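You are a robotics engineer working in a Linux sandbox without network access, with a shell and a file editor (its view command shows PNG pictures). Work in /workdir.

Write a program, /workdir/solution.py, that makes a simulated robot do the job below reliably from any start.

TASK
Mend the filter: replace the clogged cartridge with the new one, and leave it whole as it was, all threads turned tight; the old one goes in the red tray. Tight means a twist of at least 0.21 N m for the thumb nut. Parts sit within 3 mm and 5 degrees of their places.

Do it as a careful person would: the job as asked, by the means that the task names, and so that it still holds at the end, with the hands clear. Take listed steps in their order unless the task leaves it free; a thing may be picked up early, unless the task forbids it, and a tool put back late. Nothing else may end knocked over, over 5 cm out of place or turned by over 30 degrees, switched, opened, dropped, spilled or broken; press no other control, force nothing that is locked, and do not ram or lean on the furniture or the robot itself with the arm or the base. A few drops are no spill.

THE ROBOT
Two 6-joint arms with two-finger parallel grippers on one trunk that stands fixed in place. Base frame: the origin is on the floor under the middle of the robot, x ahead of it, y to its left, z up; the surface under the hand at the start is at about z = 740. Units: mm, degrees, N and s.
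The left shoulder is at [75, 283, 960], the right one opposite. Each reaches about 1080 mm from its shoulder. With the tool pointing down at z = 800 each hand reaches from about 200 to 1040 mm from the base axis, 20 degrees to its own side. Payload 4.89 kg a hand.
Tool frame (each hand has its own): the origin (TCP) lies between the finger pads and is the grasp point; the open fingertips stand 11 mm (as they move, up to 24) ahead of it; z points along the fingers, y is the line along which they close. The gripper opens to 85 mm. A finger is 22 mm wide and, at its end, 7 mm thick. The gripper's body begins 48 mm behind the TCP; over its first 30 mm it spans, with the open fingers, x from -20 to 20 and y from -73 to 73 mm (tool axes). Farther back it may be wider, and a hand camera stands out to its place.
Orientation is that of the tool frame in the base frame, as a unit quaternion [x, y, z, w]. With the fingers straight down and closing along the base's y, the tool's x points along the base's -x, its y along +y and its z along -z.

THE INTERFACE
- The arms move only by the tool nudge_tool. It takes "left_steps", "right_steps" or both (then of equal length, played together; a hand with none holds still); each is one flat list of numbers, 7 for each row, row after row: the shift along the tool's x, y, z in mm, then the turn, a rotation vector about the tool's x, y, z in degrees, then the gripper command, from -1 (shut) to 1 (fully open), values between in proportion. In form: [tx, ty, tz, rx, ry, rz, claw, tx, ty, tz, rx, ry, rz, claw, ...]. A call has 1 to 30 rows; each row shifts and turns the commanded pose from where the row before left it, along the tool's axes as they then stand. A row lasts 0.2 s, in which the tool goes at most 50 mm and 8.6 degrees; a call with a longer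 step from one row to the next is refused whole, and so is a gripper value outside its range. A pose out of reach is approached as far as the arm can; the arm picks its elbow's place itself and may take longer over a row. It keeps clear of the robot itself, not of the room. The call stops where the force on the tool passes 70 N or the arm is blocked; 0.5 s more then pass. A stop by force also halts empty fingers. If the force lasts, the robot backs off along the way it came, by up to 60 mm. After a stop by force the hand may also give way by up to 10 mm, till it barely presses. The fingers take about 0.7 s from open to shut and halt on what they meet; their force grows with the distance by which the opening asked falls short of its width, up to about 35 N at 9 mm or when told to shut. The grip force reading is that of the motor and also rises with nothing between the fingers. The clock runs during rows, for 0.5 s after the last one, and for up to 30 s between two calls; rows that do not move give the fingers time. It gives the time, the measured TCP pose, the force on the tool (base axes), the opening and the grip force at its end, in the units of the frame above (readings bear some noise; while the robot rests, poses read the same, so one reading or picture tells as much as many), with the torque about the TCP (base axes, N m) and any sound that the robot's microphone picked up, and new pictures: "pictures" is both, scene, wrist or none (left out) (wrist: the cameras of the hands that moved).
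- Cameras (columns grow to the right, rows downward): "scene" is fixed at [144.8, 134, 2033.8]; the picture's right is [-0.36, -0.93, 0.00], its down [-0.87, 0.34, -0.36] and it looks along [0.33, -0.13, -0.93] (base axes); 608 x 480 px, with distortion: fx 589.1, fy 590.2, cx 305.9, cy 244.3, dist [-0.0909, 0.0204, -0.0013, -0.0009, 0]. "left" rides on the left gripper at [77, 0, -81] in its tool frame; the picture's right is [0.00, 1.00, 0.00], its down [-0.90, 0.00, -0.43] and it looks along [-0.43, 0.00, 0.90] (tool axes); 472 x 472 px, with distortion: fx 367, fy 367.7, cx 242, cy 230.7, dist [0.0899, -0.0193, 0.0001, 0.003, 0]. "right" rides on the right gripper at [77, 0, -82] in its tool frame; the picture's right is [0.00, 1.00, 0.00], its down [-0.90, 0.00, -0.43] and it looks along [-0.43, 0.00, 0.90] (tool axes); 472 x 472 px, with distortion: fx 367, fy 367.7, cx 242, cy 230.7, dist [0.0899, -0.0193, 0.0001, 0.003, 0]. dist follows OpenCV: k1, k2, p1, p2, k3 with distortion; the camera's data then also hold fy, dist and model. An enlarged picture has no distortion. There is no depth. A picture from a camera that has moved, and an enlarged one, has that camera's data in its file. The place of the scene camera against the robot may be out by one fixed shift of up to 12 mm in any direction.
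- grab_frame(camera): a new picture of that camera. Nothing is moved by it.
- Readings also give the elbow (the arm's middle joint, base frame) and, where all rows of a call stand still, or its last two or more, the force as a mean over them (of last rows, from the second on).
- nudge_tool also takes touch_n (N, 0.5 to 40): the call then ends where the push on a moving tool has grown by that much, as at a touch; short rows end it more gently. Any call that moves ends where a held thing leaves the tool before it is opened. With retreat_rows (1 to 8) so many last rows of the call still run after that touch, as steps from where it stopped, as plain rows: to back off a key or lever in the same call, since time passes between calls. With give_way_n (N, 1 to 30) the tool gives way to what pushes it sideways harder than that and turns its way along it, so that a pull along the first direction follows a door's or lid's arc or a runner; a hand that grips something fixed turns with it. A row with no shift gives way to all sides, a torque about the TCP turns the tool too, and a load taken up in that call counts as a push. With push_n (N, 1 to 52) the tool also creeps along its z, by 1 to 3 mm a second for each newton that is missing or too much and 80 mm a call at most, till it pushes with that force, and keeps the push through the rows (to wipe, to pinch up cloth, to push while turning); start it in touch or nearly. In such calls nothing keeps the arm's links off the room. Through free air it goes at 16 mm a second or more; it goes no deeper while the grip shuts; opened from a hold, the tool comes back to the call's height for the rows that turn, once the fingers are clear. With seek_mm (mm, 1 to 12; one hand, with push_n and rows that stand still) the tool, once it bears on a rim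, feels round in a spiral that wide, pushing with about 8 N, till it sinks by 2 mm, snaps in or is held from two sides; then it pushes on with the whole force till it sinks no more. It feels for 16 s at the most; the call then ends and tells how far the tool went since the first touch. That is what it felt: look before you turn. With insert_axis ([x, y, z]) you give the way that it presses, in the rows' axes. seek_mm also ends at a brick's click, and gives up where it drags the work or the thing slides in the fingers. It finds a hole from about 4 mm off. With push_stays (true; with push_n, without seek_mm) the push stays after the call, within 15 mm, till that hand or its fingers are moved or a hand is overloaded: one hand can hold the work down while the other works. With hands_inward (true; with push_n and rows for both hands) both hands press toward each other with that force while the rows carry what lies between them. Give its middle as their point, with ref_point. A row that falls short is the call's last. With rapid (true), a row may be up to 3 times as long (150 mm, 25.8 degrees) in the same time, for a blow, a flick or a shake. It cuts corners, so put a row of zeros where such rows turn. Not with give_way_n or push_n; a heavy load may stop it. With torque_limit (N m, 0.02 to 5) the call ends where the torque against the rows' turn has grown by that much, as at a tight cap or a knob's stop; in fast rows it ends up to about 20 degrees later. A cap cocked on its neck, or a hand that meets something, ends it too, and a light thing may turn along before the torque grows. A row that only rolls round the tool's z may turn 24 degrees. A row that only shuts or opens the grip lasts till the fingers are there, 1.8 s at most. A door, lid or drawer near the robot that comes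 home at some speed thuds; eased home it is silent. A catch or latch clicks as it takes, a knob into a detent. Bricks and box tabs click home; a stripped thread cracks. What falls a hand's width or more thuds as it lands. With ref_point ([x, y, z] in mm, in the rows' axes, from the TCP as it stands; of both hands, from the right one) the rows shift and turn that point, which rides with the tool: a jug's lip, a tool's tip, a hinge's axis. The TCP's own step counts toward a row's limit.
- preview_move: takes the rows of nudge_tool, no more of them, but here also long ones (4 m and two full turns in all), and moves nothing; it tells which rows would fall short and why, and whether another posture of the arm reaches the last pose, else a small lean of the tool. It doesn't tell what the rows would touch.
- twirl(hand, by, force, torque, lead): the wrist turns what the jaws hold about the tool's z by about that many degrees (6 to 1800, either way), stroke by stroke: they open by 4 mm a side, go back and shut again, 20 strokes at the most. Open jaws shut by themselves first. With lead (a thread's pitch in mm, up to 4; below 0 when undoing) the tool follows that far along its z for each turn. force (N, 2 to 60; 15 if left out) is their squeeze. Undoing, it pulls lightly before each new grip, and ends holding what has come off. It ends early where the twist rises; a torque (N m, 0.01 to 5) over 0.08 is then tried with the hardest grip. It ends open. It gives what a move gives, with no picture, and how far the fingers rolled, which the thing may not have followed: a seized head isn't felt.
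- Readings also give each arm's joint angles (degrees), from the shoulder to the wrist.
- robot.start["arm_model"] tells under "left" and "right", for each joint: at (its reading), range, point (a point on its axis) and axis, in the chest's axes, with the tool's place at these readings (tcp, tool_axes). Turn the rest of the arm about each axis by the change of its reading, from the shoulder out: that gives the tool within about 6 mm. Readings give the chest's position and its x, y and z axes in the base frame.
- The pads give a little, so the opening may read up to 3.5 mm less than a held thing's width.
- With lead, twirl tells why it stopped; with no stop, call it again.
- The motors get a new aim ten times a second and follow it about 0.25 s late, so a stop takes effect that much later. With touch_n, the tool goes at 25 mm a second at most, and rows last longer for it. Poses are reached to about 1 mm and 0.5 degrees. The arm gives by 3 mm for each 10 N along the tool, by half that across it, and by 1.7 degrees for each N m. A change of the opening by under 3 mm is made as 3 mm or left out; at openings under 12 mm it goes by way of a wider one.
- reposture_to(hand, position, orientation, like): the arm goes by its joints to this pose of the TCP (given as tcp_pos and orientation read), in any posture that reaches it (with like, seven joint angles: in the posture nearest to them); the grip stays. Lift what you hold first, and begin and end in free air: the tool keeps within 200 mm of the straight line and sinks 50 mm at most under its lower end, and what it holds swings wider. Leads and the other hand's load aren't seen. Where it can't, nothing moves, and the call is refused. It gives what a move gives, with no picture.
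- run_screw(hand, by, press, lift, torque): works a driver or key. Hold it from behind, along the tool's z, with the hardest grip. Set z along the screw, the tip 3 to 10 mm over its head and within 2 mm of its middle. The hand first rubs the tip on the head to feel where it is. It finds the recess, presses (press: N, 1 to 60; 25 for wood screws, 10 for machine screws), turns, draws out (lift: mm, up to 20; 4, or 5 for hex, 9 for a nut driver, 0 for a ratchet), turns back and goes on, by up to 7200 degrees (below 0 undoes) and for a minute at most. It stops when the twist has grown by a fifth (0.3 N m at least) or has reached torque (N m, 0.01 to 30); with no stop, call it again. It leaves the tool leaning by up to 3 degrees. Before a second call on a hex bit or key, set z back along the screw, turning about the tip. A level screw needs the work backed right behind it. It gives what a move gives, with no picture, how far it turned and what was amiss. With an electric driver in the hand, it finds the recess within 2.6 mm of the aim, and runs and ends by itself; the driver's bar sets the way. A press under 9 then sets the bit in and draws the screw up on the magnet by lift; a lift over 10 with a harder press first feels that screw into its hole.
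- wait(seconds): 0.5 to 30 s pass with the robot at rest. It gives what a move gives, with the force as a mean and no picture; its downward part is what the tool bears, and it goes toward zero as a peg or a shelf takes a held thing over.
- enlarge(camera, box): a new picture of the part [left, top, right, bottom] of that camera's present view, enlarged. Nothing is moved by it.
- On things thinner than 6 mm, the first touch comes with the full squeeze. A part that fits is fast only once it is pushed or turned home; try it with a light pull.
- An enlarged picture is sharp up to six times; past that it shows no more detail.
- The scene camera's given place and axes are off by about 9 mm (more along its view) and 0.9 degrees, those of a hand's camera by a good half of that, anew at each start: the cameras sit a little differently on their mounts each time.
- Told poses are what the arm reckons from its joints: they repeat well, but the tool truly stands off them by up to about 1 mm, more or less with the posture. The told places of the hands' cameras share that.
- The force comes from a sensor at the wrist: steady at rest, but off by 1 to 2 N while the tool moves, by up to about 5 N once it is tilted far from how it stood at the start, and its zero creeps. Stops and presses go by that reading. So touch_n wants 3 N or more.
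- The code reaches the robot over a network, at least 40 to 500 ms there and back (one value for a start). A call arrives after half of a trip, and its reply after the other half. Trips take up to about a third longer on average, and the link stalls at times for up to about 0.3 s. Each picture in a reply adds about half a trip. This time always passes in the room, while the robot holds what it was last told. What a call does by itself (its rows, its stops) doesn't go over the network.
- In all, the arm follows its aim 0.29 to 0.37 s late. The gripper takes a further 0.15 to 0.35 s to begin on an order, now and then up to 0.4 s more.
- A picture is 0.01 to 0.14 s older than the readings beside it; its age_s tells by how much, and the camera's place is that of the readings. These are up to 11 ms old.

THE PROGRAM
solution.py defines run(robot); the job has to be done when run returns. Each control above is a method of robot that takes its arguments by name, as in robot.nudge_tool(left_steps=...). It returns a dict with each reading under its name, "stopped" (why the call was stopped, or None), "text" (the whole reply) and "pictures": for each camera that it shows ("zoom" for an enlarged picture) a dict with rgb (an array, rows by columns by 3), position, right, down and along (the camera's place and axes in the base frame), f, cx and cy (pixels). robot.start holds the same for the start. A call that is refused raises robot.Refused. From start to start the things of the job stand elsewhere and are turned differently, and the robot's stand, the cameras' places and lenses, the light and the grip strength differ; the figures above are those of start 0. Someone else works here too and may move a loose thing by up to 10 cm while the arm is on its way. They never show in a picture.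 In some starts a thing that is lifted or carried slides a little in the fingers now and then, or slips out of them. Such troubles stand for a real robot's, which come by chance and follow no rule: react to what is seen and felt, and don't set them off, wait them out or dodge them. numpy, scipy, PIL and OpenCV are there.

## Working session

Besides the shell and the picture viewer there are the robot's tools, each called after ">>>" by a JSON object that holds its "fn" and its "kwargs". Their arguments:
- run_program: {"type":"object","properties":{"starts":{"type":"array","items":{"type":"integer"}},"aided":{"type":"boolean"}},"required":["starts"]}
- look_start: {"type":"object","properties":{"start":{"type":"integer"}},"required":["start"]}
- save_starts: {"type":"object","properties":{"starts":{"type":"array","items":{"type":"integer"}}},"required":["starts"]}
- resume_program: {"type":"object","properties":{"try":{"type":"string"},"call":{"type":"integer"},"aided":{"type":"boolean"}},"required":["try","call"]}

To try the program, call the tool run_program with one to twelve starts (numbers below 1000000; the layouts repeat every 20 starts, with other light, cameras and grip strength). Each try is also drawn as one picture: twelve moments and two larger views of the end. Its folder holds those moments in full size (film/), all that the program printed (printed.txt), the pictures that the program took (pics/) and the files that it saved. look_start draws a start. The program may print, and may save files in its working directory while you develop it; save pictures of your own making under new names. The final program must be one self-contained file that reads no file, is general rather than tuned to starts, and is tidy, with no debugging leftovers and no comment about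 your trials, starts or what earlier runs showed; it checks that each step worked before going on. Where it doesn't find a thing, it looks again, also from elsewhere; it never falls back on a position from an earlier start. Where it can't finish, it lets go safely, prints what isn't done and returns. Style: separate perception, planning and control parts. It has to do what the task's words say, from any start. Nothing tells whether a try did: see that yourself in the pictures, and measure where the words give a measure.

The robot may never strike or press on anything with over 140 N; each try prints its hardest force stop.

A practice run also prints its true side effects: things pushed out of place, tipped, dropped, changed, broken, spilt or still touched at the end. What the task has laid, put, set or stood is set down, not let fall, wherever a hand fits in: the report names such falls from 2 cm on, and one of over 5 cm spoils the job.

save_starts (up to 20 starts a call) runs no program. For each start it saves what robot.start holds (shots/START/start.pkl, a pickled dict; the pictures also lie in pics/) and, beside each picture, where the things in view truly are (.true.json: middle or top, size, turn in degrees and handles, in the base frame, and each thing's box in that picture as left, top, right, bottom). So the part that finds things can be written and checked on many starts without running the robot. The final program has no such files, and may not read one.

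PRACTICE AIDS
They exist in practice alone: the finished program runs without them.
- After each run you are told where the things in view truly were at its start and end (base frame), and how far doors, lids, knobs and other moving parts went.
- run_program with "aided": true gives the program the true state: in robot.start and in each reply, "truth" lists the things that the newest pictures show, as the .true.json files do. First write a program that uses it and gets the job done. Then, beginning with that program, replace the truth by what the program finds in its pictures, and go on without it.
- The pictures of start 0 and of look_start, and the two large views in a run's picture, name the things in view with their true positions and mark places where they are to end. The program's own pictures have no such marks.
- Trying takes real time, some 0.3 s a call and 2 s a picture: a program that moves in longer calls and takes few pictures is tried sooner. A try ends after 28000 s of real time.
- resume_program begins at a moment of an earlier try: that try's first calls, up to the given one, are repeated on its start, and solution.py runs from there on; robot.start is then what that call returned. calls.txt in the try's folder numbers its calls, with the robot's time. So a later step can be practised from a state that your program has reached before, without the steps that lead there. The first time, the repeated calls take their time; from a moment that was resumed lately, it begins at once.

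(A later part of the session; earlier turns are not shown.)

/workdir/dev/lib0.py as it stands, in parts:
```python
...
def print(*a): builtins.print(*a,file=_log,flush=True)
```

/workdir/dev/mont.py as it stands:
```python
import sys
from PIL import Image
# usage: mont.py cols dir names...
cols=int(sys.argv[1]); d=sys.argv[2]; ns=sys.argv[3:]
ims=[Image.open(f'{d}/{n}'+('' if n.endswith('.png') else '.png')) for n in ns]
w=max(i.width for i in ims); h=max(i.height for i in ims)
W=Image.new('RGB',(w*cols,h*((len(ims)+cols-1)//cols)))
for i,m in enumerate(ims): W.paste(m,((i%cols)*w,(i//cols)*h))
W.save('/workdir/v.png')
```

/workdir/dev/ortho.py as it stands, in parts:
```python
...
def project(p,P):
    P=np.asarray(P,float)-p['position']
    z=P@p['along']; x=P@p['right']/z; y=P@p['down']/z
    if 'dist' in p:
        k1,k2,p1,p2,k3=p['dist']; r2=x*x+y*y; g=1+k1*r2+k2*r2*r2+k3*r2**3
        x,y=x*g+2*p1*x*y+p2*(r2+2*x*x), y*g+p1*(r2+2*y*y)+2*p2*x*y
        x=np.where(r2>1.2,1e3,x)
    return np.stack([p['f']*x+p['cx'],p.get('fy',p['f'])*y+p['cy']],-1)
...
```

```bash
cd /workdir; cat > dev/col.py <<'E'
import pickle,glob,numpy as np,cv2
from ortho import project
np.set_printoptions(suppress=True,precision=2,linewidth=200)
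def samp(p,P):
    u,v=project(p,np.array(P,float)).round().astype(int)
    if not(4<u<467 and 4<v<467): return np.full(3,np.nan)
    return np.median(p['rgb'][v-3:v+4,u-3:u+4].reshape(-1,3),0)
def tableref(rgb):
    a=rgb[:300:4,::4].reshape(-1,3).astype(float)+4
    k=(a[:,0]>0.8*a[:,1])&(a[:,0]<1.7*a[:,1])&(a[:,2]<0.93*a[:,1])&(a[:,1]>45)
    return np.median(a[k],0),k.mean()
rows={}
for d in sorted(glob.glob('runs/00[89]_*')):
    for n in ['right_c0','right_c1','right_c2','left_c0','left_c3','tray','new_hi','new_lo0']:
        try: p=pickle.load(open(f'{d}/{n}.pkl','rb'))
        except: continue
        ref,fr=tableref(p['rgb'])
        def add(k,c):
            c=(c+4)/ref; rows.setdefault(k,[]).append([np.log(c[0]/c[1]),np.log(c[2]/c[1]),np.log(c[1])])
        rows.setdefault('ref',[]).append([np.log(ref[0]/ref[1]),np.log(ref[2]/ref[1]),ref[1]])
        for t in p['truth']:
            if 'centre' not in t: continue
            c=np.array(t['centre'])
            if '_c' in n and n[-1]=='0':
                if t['name']=='thumb nut': add('nut',samp(p,c+[0,0,0]))
                if t['name']=='clamp bar': add('bar',samp(p,c+[0,20,6])); add('base',samp(p,c+[-32,45,-92]));add('table',samp(p,c+[-32,125,-114]))
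            if n=='tray' and t['name']=='red tray': add('tray',samp(p,c+[0,0,-13]))
            if n.startswith('new') and t['name']=='new cartridge': add('new',samp(p,c+[0,0,25]))
for k,v in rows.items():
    v=np.array(v); print(k,len(v),*[np.nanpercentile(v[:,i],[0,10,50,90,100]) for i in range(3)])
for n,pts in {'bar2':[(722,630-472),(634-472,575-472)],'sl3':[(255,1140-944),(255,1071-944),(255,1082-944)],'c4':[(1668-1416,1130-944),(1668-1416,1095-944),(1808-1416,1130-944)],'sl2':[(1670-1416,742-472),(1670-1416,657-472)]}.items():
    p=pickle.load(open(f'runs/006_start0/{n}.pkl','rb')); ref,_=tableref(p['rgb'])
    for u,v in pts:
        u%=472; c=(p['rgb'][v,u]+4.)/ref; print(n,u,v,p['rgb'][v,u],np.array([np.log(c[0]/c[1]),np.log(c[2]/c[1]),np.log(c[1])]))
E
PYTHONPATH=dev python3 dev/col.py; python3 dev/mont.py 4 runs 009_start{15,17,22}/{tray,new_hi,new_lo0,held0}
```

```text
Traceback (most recent call last):
  File "/workdir/dev/col.py", line 1, in <module>
    import pickle,glob,numpy as np,cv2
ModuleNotFoundError: No module named 'cv2'
```

View /workdir/v.png

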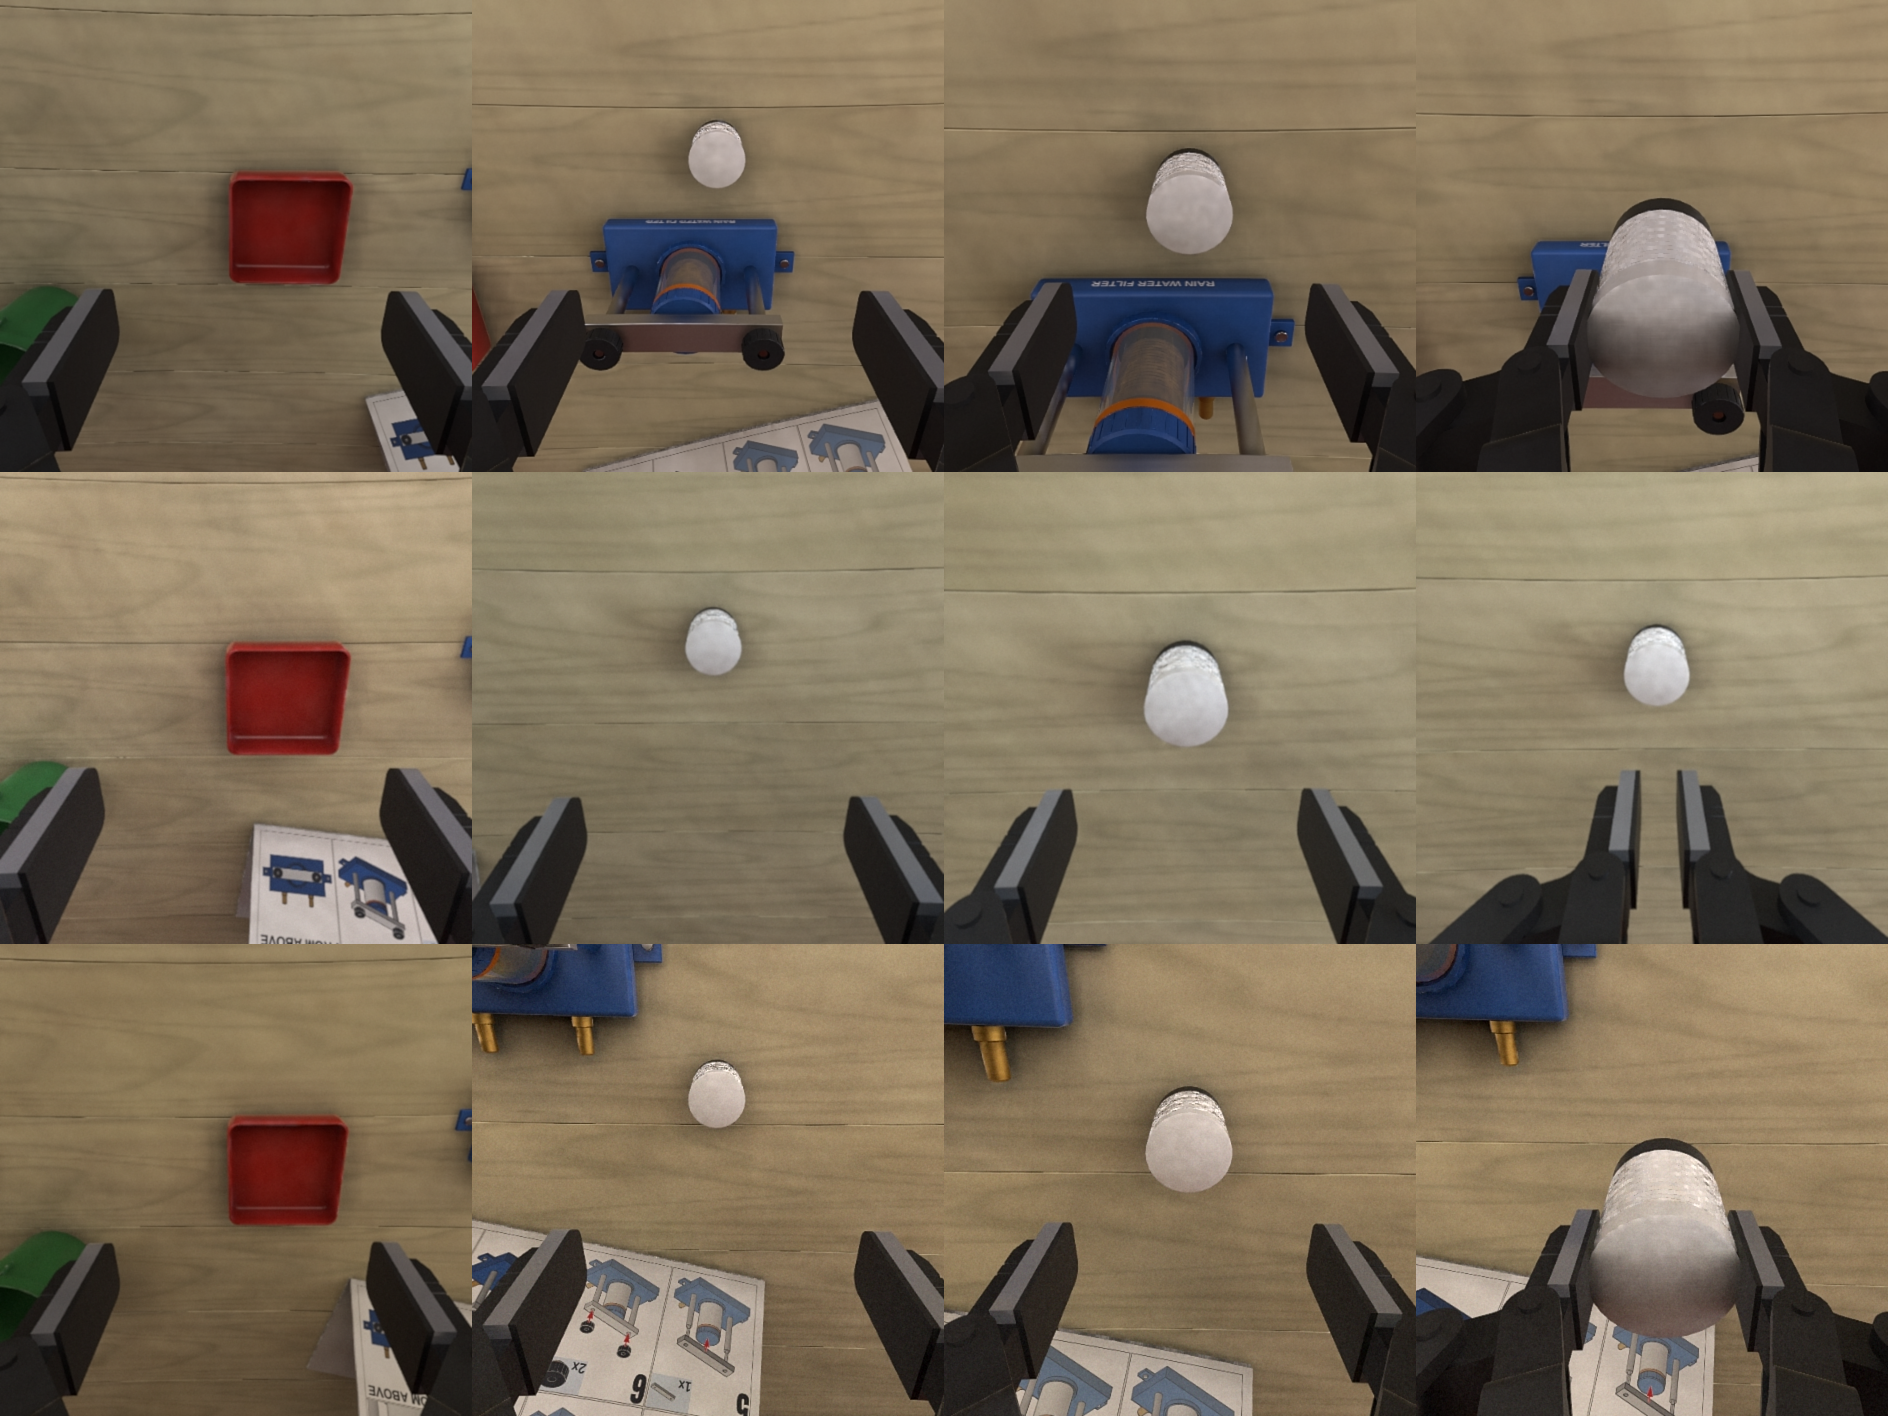

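```bash
cd /workdir && ls && ls dev runs && cat dev/lib0.py && cat dev/ortho.py && cat dev/col.py && cat dev/mont.py
```

```text
dev
m0.png
m1.png
pics
runs
shots
solution.py
start0
v.png
dev:
col.py
e1.py
e2.py
e3.py
e4.py
e5.py
e6.py
e7.py
e8.py
lib0.py
mont.py
ortho.py

runs:
002_start0
003_start0
004_start0
005_start0
006_start0
007_start0
008_start1
008_start10
008_start11
008_start12
008_start2
008_start3
008_start4
008_start5
008_start6
008_start7
008_start8
008_start9
009_start13
009_start14
009_start15
009_start16
009_start17
009_start18
009_start19
009_start20
009_start21
009_start22
009_start23
009_start24
010_start16
010_start17
010_start24
010_start25
010_start26
010_start27
010_start28
010_start29
import math, pickle, json
import numpy as np
np.set_printoptions(suppress=True)
import cv2
from PIL import Image
from scipy.spatial.transform import Rotation as Rot

DOWN = np.array([[-1.,0,0],[0,1,0],[0,0,-1]])
def Rz(d): return Rot.from_euler('z',d,degrees=True).as_matrix()
def Ry(d): return Rot.from_euler('y',d,degrees=True).as_matrix()
def Rx(d): return Rot.from_euler('x',d,degrees=True).as_matrix()
def down(yaw=0.): return Rz(yaw)@DOWN

class Arm:
    def __init__(s, robot, side):
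        s.robot=robot; s.side=side; s.claw=1.0
        s.read(robot.start)
        s.claw=min(1.0,s.opening/42.5-1); s.sync()
        if robot.start[side+'_finger_force']>10: s.claw=-1.0
    def sync(s): s.cp=s.pos.copy(); s.cR=s.R.copy()
    def read(s,r):
        s.last=r
        s.pos=np.array(r[s.side+'_tcp_pos'],float)
        s.R=Rot.from_quat(r[s.side+'_orientation']).as_matrix()
        s.opening=r[s.side+'_opening']
        s.force=np.array(r[s.side+'_contact_force']); s.moment=np.array(r[s.side+'_moment'])
        return r
    def rows(s,p0,R0,p1,R1,step=45.,turn=8.,claw=None):
        claw=s.claw if claw is None else claw
        rv=Rot.from_matrix(R0.T@R1).as_rotvec()
        n=max(1,math.ceil(np.linalg.norm(p1-p0)/step),math.ceil(np.degrees(np.linalg.norm(rv))/turn))
        out=[];R=R0
        d=Rot.from_rotvec(rv/n).as_matrix()
        for i in range(n):
            out.append(list(R.T@((p1-p0)/n))+list(np.degrees(rv/n))+[claw]); R=R@d
        return out
    def send(s,rows,**kw):
        r=s.robot.nudge_tool(**{s.side+'_steps':[float(v) for row in rows for v in row]},**kw)
        s.read(r)
        for row in rows:
            s.cp=s.cp+s.cR@np.array(row[:3],float); s.cR=s.cR@Rot.from_rotvec(row[3:6],degrees=True).as_matrix()
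        if r['stopped'] or 'push_n' in kw or 'give_way_n' in kw: s.sync()
        return r
    def move(s,p,R=None,step=45.,turn=8.,still=0,**kw):
        R=s.cR if R is None else R
        rows=s.rows(s.cp,s.cR,np.array(p,float),R,step,turn)+[[0]*6+[s.claw]]*still
        while len(rows)>30:
            s.send(rows[:30]); rows=rows[30:]
        return s.send(rows,**kw)
    def grip(s,w,**kw):
        s.claw=float(np.clip(w/42.5-1,-1,1))
        return s.send([[0]*6+[s.claw]],**kw)
    def show(s,tag=''):
        e=Rot.from_matrix(s.R@DOWN.T).as_euler('xyz',degrees=True)
        print(tag,s.side,'t',s.last['clock'],'pos',s.pos,'d',(s.cp-s.pos).round(1),'e',e.round(1),'F',s.force,'M',s.moment,'op',s.opening,'gf',s.last[s.side+'_finger_force'],'stop',(s.last['stopped'] or '')[:150])
def save(p,name):
    Image.fromarray(p['rgb']).save(name+'.png')
    pickle.dump(p,open(name+'.pkl','wb'))
def truth(r,name):
    return [t for t in r['truth'] if t['name']==name and 'centre' in t]
def lookpose(target,dist,yaw,pitch):
    """TCP pose such that camera looks at target; pitch = tilt of tool about its y"""
    R=Rz(yaw)@Ry(-pitch)@DOWN
    along=R@np.array([-0.43,0,0.903])
    cam=np.array(target,float)-along*dist
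    return cam-R@np.array([77,0,-81.]),R
def brief(r):
    print('   TXT', ' | '.join(l for l in r['text'].split('\n') if not l.startswith(('left_','right_','chest'))))
def tr(robot,names=('thumb nut',),cam='scene',name=None):
    r=robot.grab_frame(camera=cam)
    for t in r['truth']:
        if t['name'] in names and 'centre' in t: print('   TRUE',t['name'],t['centre'],t['yaw'],t['tilt'])
    if name: save(r['pictures'][cam],name)
    return r

def zoom(robot,cam,P,half,name):
    p=robot.grab_frame(camera=cam)['pictures'][cam]; save(p,name)
    d=np.array(P,float)-p['position']; z=d@p['along']
    u=p['f']*(d@p['right'])/z+p['cx']; v=p['f']*(d@p['down'])/z+p['cy']; h=p['f']*half/z
    b=[int(max(0,u-h)),int(max(0,v-h)),int(min(471,u+h)),int(min(471,v+h))]
    save(robot.enlarge(camera=cam,box=b)['pictures']['zoom'],name+'z')
_log=open('log.txt','w')
import builtins
def print(*a): builtins.print(*a,file=_log,flush=True)
import pickle,json,numpy as np,cv2
def project(p,P):
    P=np.asarray(P,float)-p['position']
    z=P@p['along']; x=P@p['right']/z; y=P@p['down']/z
    if 'dist' in p:
        k1,k2,p1,p2,k3=p['dist']; r2=x*x+y*y; g=1+k1*r2+k2*r2*r2+k3*r2**3
        x,y=x*g+2*p1*x*y+p2*(r2+2*x*x), y*g+p1*(r2+2*y*y)+2*p2*x*y
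        x=np.where(r2>1.2,1e3,x)
    return np.stack([p['f']*x+p['cx'],p.get('fy',p['f'])*y+p['cy']],-1)
if __name__=='__main__':
    tiles=[]
    for i in range(20):
        d=pickle.load(open(f'shots/{i}/start.pkl','rb'))
        T=json.load(open(f'shots/{i}/pics/000_scene.true.json'))['things']
        c=[t for t in T if t['name']=='clamp bar'][0]['centre']
        xs=c[0]+np.arange(450,-400,-2.5); ys=c[1]+np.arange(550,-620,-2.5)
        X,Y=np.meshgrid(xs,ys,indexing='ij')
        uv=project(d['pictures']['scene'],np.stack([X,Y,X*0+740],-1)).astype(np.float32)
        im=cv2.remap(d['pictures']['scene']['rgb'],uv[...,0],uv[...,1],cv2.INTER_LINEAR)
        for k in range(-4,6): 
            cv2.line(im,(0,int((450-k*100)/2.5)),(8,int((450-k*100)/2.5)),(255,255,0))
        for a in range(-3,4):
            for b in range(-5,6): cv2.circle(im,(int((550-b*100)/2.5),int((450-a*100)/2.5)),1,(0,255,255),-1)
        cv2.putText(im,f'{i} {c[0]:.0f},{c[1]:.0f}',(10,20),0,0.6,(0,255,0),2)
        tiles.append(im)
    W=np.vstack([np.hstack(tiles[k*4:k*4+4]) for k in range(5)])
    cv2.imwrite('v.png',W[...,::-1])
import pickle,glob,numpy as np,cv2
from ortho import project
np.set_printoptions(suppress=True,precision=2,linewidth=200)
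def samp(p,P):
    u,v=project(p,np.array(P,float)).round().astype(int)
    if not(4<u<467 and 4<v<467): return np.full(3,np.nan)
    return np.median(p['rgb'][v-3:v+4,u-3:u+4].reshape(-1,3),0)
def tableref(rgb):
    a=rgb[:300:4,::4].reshape(-1,3).astype(float)+4
    k=(a[:,0]>0.8*a[:,1])&(a[:,0]<1.7*a[:,1])&(a[:,2]<0.93*a[:,1])&(a[:,1]>45)
    return np.median(a[k],0),k.mean()
rows={}
for d in sorted(glob.glob('runs/00[89]_*')):
    for n in ['right_c0','right_c1','right_c2','left_c0','left_c3','tray','new_hi','new_lo0']:
        try: p=pickle.load(open(f'{d}/{n}.pkl','rb'))
        except: continue
        ref,fr=tableref(p['rgb'])
        def add(k,c):
            c=(c+4)/ref; rows.setdefault(k,[]).append([np.log(c[0]/c[1]),np.log(c[2]/c[1]),np.log(c[1])])
        rows.setdefault('ref',[]).append([np.log(ref[0]/ref[1]),np.log(ref[2]/ref[1]),ref[1]])
        for t in p['truth']:
            if 'centre' not in t: continue
            c=np.array(t['centre'])
            if '_c' in n and n[-1]=='0':
                if t['name']=='thumb nut': add('nut',samp(p,c+[0,0,0]))
                if t['name']=='clamp bar': add('bar',samp(p,c+[0,20,6])); add('base',samp(p,c+[-32,45,-92]));add('table',samp(p,c+[-32,125,-114]))
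            if n=='tray' and t['name']=='red tray': add('tray',samp(p,c+[0,0,-13]))
            if n.startswith('new') and t['name']=='new cartridge': add('new',samp(p,c+[0,0,25]))
for k,v in rows.items():
    v=np.array(v); print(k,len(v),*[np.nanpercentile(v[:,i],[0,10,50,90,100]) for i in range(3)])
for n,pts in {'bar2':[(722,630-472),(634-472,575-472)],'sl3':[(255,1140-944),(255,1071-944),(255,1082-944)],'c4':[(1668-1416,1130-944),(1668-1416,1095-944),(1808-1416,1130-944)],'sl2':[(1670-1416,742-472),(1670-1416,657-472)]}.items():
    p=pickle.load(open(f'runs/006_start0/{n}.pkl','rb')); ref,_=tableref(p['rgb'])
    for u,v in pts:
        u%=472; c=(p['rgb'][v,u]+4.)/ref; print(n,u,v,p['rgb'][v,u],np.array([np.log(c[0]/c[1]),np.log(c[2]/c[1]),np.log(c[1])]))
import sys
from PIL import Image
# usage: mont.py cols dir names...
cols=int(sys.argv[1]); d=sys.argv[2]; ns=sys.argv[3:]
ims=[Image.open(f'{d}/{n}'+('' if n.endswith('.png') else '.png')) for n in ns]
w=max(i.width for i in ims); h=max(i.height for i in ims)
W=Image.new('RGB',(w*cols,h*((len(ims)+cols-1)//cols)))
for i,m in enumerate(ims): W.paste(m,((i%cols)*w,(i//cols)*h))
W.save('/workdir/v.png')
```

```bash
cd /workdir && cat dev/e8.py && cat dev/e6.py && nproc && free -g
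```

```text
def cart(robot,L,tag,cam='left'):
    t=truth(robot.grab_frame(camera='left'),'new cartridge')
    if not t: t=truth(robot.grab_frame(camera='scene'),'new cartridge')
    if not t: print(tag,'unseen'); return None
    return t[0]
def run(robot):
    L=Arm(robot,'left')
    X,Y,_=truth(robot.start,'clamp bar')[0]['centre']
    c=np.array(truth(robot.start,'new cartridge')[0]['centre'])
    L.move([c[0],c[1],960],down(0))
    for k in range(9):
        t=cart(robot,L,'hi')
        if t is None or t['tilt']>10: print('fallen',t); break
        c=np.array(t['centre']); L.move([c[0],c[1],890],down(0)); L.grip(75)
        L.move([c[0],c[1],830]); L.move([c[0],c[1],798],touch_n=5); L.grip(0)
        if L.opening<30: print(k,'missed',c,cart(robot,L,'')['centre']); L.grip(75); L.move([c[0],c[1],960]); continue
        t0=L.last['clock']
        dst=[X-100,Y+200+150*(k%2)]
        for tag,p,st in (('lift',[c[0],c[1],920],10),('carry',dst+[920],20),('lower',dst+[825],20)):
            r=L.move(p,step=st)
            if r['stopped'] or L.opening<30:
                t=cart(robot,L,''); print(k,tag,'dt',round(r['clock']-t0,1),r['stopped'],L.pos,'from',c,'to',t and (t['centre'],t['tilt'])); break
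        else:
            L.move(dst+[790],touch_n=4)
            if abs(L.pos[2]-798)>1.5: print(k,'slid',L.pos[2]-798,cart(robot,L,'')['tilt'])
        L.grip(75); L.move(L.cp*[1,1,0]+[0,0,930])
ALL=('clamp bar','filter lid','clear sleeve','new cartridge')
def j7(A): return A.last[A.side+'_joint angles'][6]
def roll(A,turn,dz=0,rate=24,**kw):
    n=math.ceil(abs(turn)/rate)
    return A.send([[0,0,dz/n,0,0,turn/n,A.claw]]*n,**kw)
def run(robot):
    L=Arm(robot,'left'); A=Arm(robot,'right')
    X,Y=583,50
    L.move([568,231,900],down(0)); L.grip(70); zoom(robot,'left',[568,231,780],45,'new0')
    L.move([568,231,800],touch_n=5); L.grip(0); L.show('shut'); L.move([568,231,950]); zoom(robot,'left',[568,231,920],45,'new1')
    L.move([X+1.5,Y,950],down(-90)); L.move([X+1.5,Y,845]); L.move([X+1.5,Y,815],touch_n=5,step=3); L.show('in'); tr(robot,ALL,'left','new2')
    L.grip(64); L.move([X,Y,950]); tr(robot,ALL,'left','new3'); L.move([500,380,1000],down(0))
    A.move([502.5,-230.5,930],down(90)); A.grip(80); A.move([502.5,-230.5,806.2],touch_n=5); A.grip(0); A.show('shut')
    A.move([502.5,-230.5,960]); A.move([X,Y+1.5,960]); A.move([X,Y+1.5,895]);A.move([X,Y+1.5,820],touch_n=5,step=4); A.show('in'); tr(robot,ALL,'right','sl0')
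    A.grip(80); A.move([X,Y,930]); tr(robot,ALL,'right','sl1')
    A.grip(46); A.move([423.5,-100.4,930]); A.move([423.5,-100.4,790]); A.move([423.5,-100.4,765.7],touch_n=5); A.grip(0)
    A.move([423.5,-100.4,930]); A.move([X,Y,930]); A.move([X,Y,908]); A.move([X,Y,865],touch_n=5,step=3); A.show('bar'); tr(robot,ALL,'right','bar0')
    A.grip(44); A.move([X,Y,930]); tr(robot,ALL,'right','bar1')
    for k,(src,dst) in enumerate([([483.4,-80.3],[X,Y-60]),([483.4,-139.1],[X,Y+60])]):
        A.move(src+[930],down(90)); A.move(src+[790]); A.move(src+[766.9],touch_n=5); A.grip(0); A.move(src+[930])
        A.move(dst+[930]); roll(A,-165-j7(A)); A.move(dst+[910]); A.move(dst+[885],touch_n=5,step=2); A.show('nut on'); tr(robot,cam='right',name=f'nut{k}')
        A.move(A.cp+[0,0,-1.5],still=2); A.show('press')
        for i in range(6):
            t=165-j7(A); roll(A,t,1.25*t/360,torque_limit=0.15); A.show('turned')
            if A.last['stopped']: break
            A.grip(40); roll(A,-165-j7(A)); A.grip(0); A.show('shut')
        tr(robot,cam='right')
        if k==0:
            for i in range(3):
                t=165-j7(A); roll(A,t,1.25*t/360,rate=11.1,torque_limit=0.06); A.show('slow'); print(j7(A))
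                if A.last['stopped']: break
                A.grip(40); roll(A,-165-j7(A)); A.grip(0); A.show('shut')
            A.grip(40); roll(A,-60-j7(A)); A.grip(0); A.show('shut')
            for i in range(14):
                A.send([[0,0,0,0,0,3,-1],[0]*6+[-1],[0]*6+[-1]]); A.show('step')
                if abs(A.moment[2])>0.33: break
            tr(robot,cam='right'); A.grip(44)
        else:
            r=A.read(robot.twirl(hand='right',by=720,lead=1.25,torque=0.3)); A.sync(); A.show('tw'); brief(r); A.claw=A.opening/42.5-1
            tr(robot,cam='right')
        A.move(A.cp+[0,0,45]); roll(A,-40-j7(A))
2
               total        used        free      shared  buff/cache   available
Mem:               3           0           3           0           0           3
Swap:              0           0           0
```

```bash
cd /workdir && python3 dev/col.py; python3 dev/mont.py 4 runs/008_start3 right_c0 right_c1 right_c2 right_c3 right_c4 left_c0 left_c1 left_c2 left_c3 left_c4 tray new_hi
```

```text
ref 180 [0.06 0.07 0.11 0.15 0.18] [-0.33 -0.31 -0.26 -0.22 -0.18] [ 93.  110.  127.  150.1 173. ]
bar 48 [-0.04 -0.03 -0.01  0.02  0.04] [0.17 0.19 0.21 0.22 0.23] [-0.35 -0.26 -0.14  0.01  0.05]
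base 48 [-0.57 -0.53 -0.48 -0.42 -0.39] [0.69 0.7  0.73 0.76 0.78] [-0.58 -0.55 -0.49 -0.44 -0.41]
table 48 [-0.02 -0.01 -0.    0.01  0.02] [-0.02 -0.02 -0.    0.    0.01] [-0.07 -0.02  0.02  0.08  0.12]
nut 96 [-0.13 -0.08 -0.04  0.05  0.1 ] [0.09 0.15 0.24 0.27 0.3 ] [-1.51 -1.32 -1.18 -0.95 -0.73]
tray 24 [1.21 1.23 1.27 1.32 1.37] [-0.03 -0.    0.02  0.05  0.07] [-1.72 -1.65 -1.53 -1.48 -1.43]
new 36 [-0.08 -0.07 -0.06 -0.05 -0.05] [0.2  0.21 0.22 0.23 0.24] [0.23 0.24 0.3  0.34 0.37]
bar2 250 158 [218 208 204] [-0.08  0.24  0.47]
bar2 162 103 [32 30 30] [-0.07  0.26 -1.36]
sl3 255 196 [ 47  65 105] [-0.44  0.72 -0.57]
sl3 255 127 [134  98  68] [ 0.16 -0.09 -0.18]
sl3 255 138 [111  95  75] [ 0.01  0.04 -0.21]
c4 252 186 [62 42 26] [ 0.2  -0.19 -0.63]
c4 252 151 [71 48 29] [ 0.21 -0.22 -0.5 ]
c4 392 186 [35  9  0] [ 0.94 -0.94 -1.89]
sl2 254 270 [129  64  15] [ 0.54 -1.03 -0.39]
sl2 254 185 [125  74  52] [ 0.37 -0.08 -0.25]
```

View /workdir/v.png

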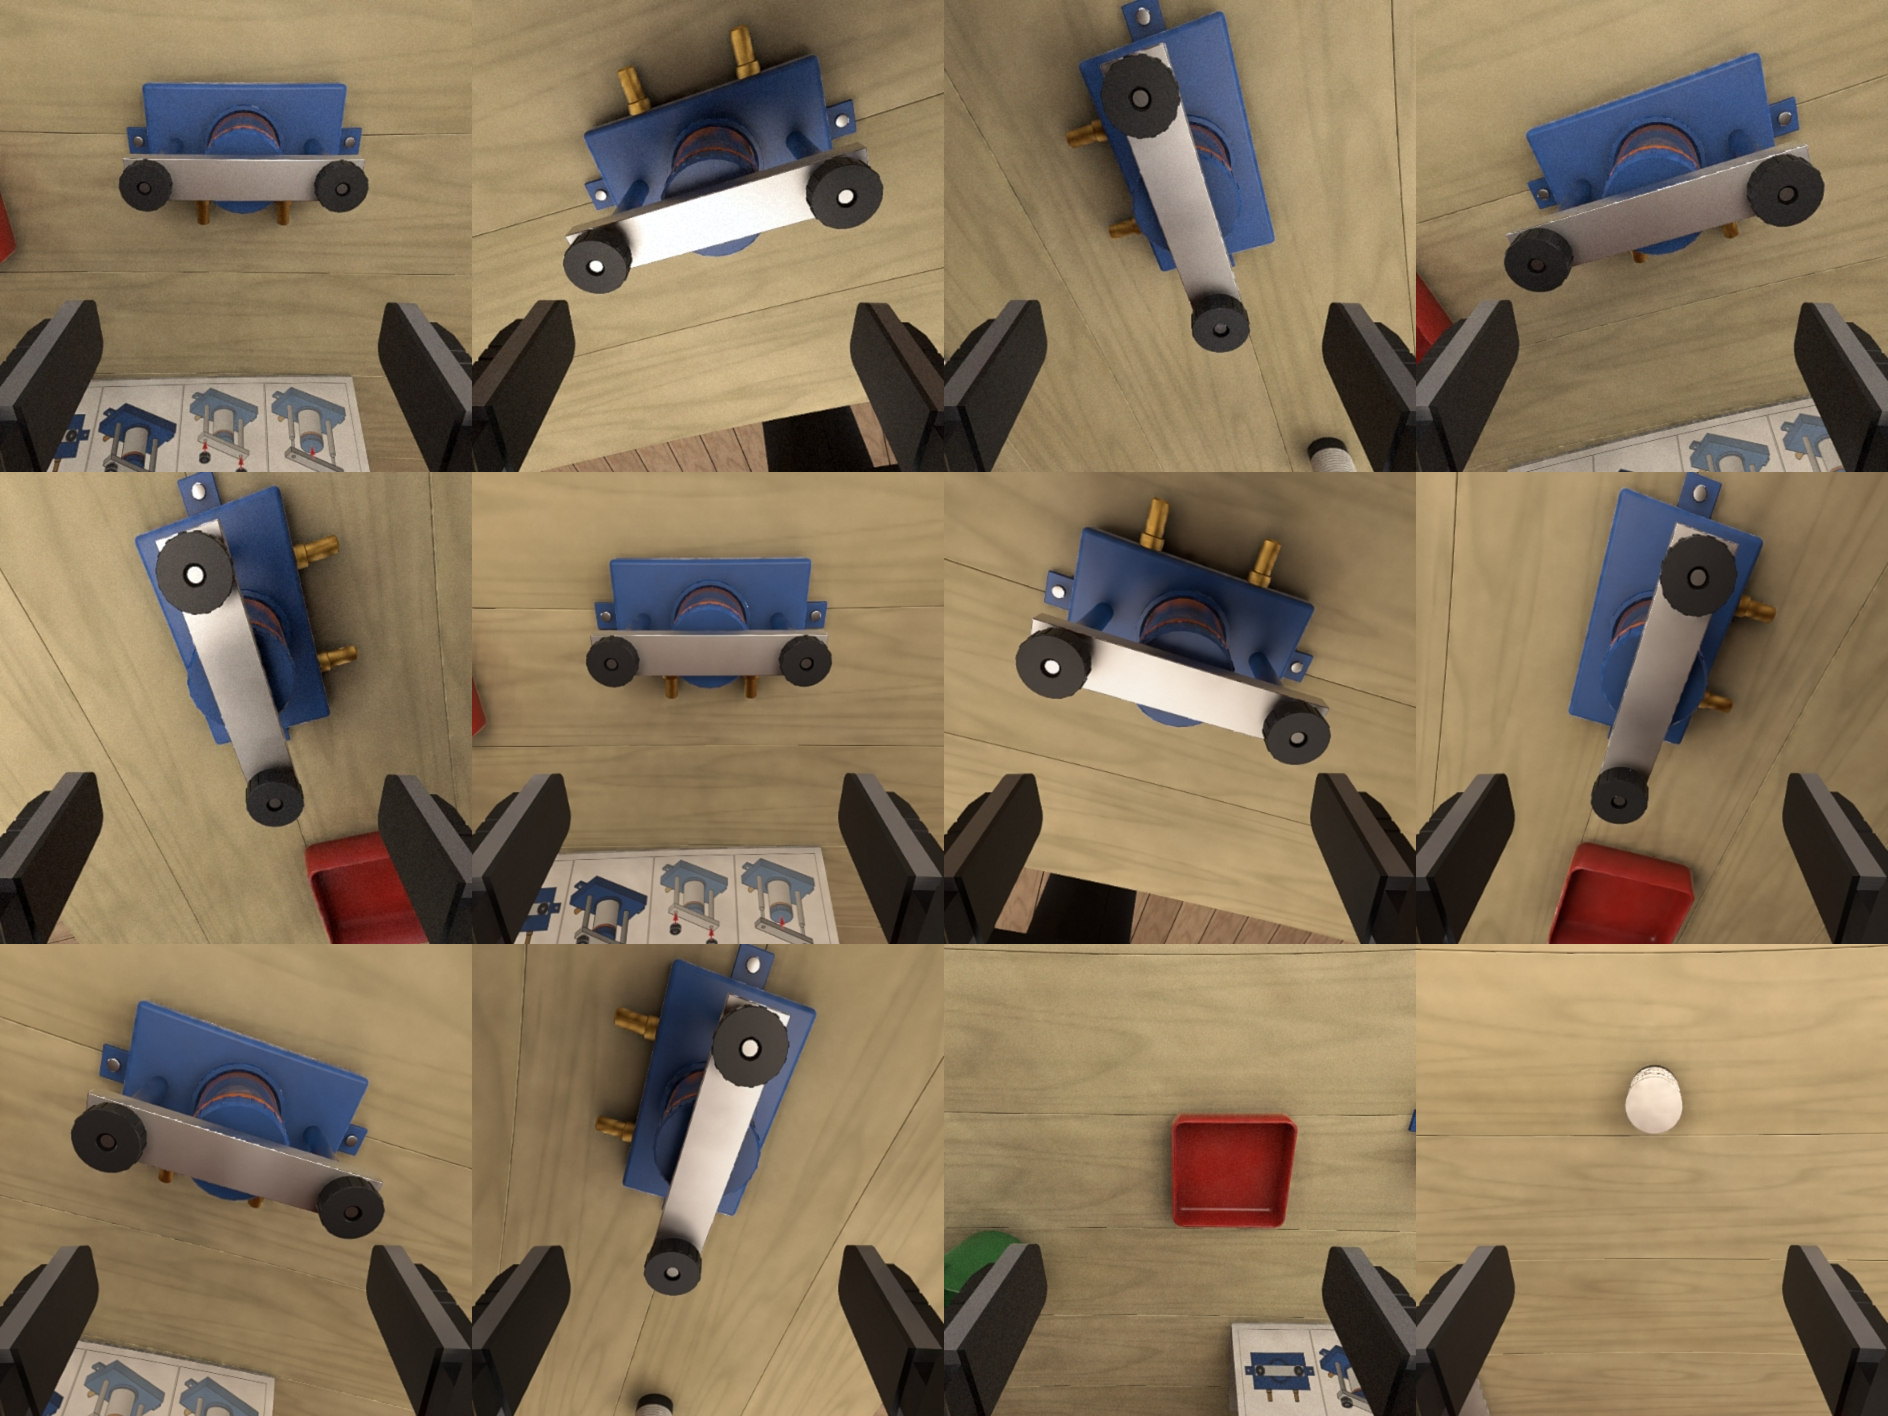

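```bash
cd /workdir && ls runs/006_start0 runs/007_start0 | tr '\n' ' '; python3 dev/mont.py 4 runs 006_start0/bar1 006_start0/bar2 006_start0/lid0 006_start0/sl2 006_start0/sl3 006_start0/c0 006_start0/c3 006_start0/c4 006_start0/sp0 007_start0/new1 007_start0/bar1 007_start0/nut0
```

```text
runs/006_start0: bar0.pkl bar0.png bar0z.pkl bar0z.png bar1.pkl bar1.png bar2.pkl bar2.png c0.pkl c0.png c0z.pkl c0z.png c1.pkl c1.png c2.pkl c2.png c3.pkl c3.png c4.pkl c4.png calls.txt film film.png lid0.pkl lid0.png lid0z.pkl lid0z.png pics printed.txt sl0.pkl sl0.png sl1.pkl sl1.png sl2.pkl sl2.png sl3.pkl sl3.png solution.py sp0.pkl sp0.png sp0z.pkl sp0z.png sp1.pkl sp1.png sp1z.pkl sp1z.png stud.pkl stud.png stud2.pkl stud2.png stud2z.pkl stud2z.png stud3.pkl stud3.png stud3z.pkl stud3z.png studz.pkl studz.png  runs/007_start0: bar0.pkl bar0.png bar1.pkl bar1.png calls.txt film film.png new0.pkl new0.png new0z.pkl new0z.png new1.pkl new1.png new1z.pkl new1z.png new2.pkl new2.png new3.pkl new3.png nut0.pkl nut0.png nut1.pkl nut1.png pics printed.txt sl0.pkl sl0.png sl1.pkl sl1.png solution.py 
```

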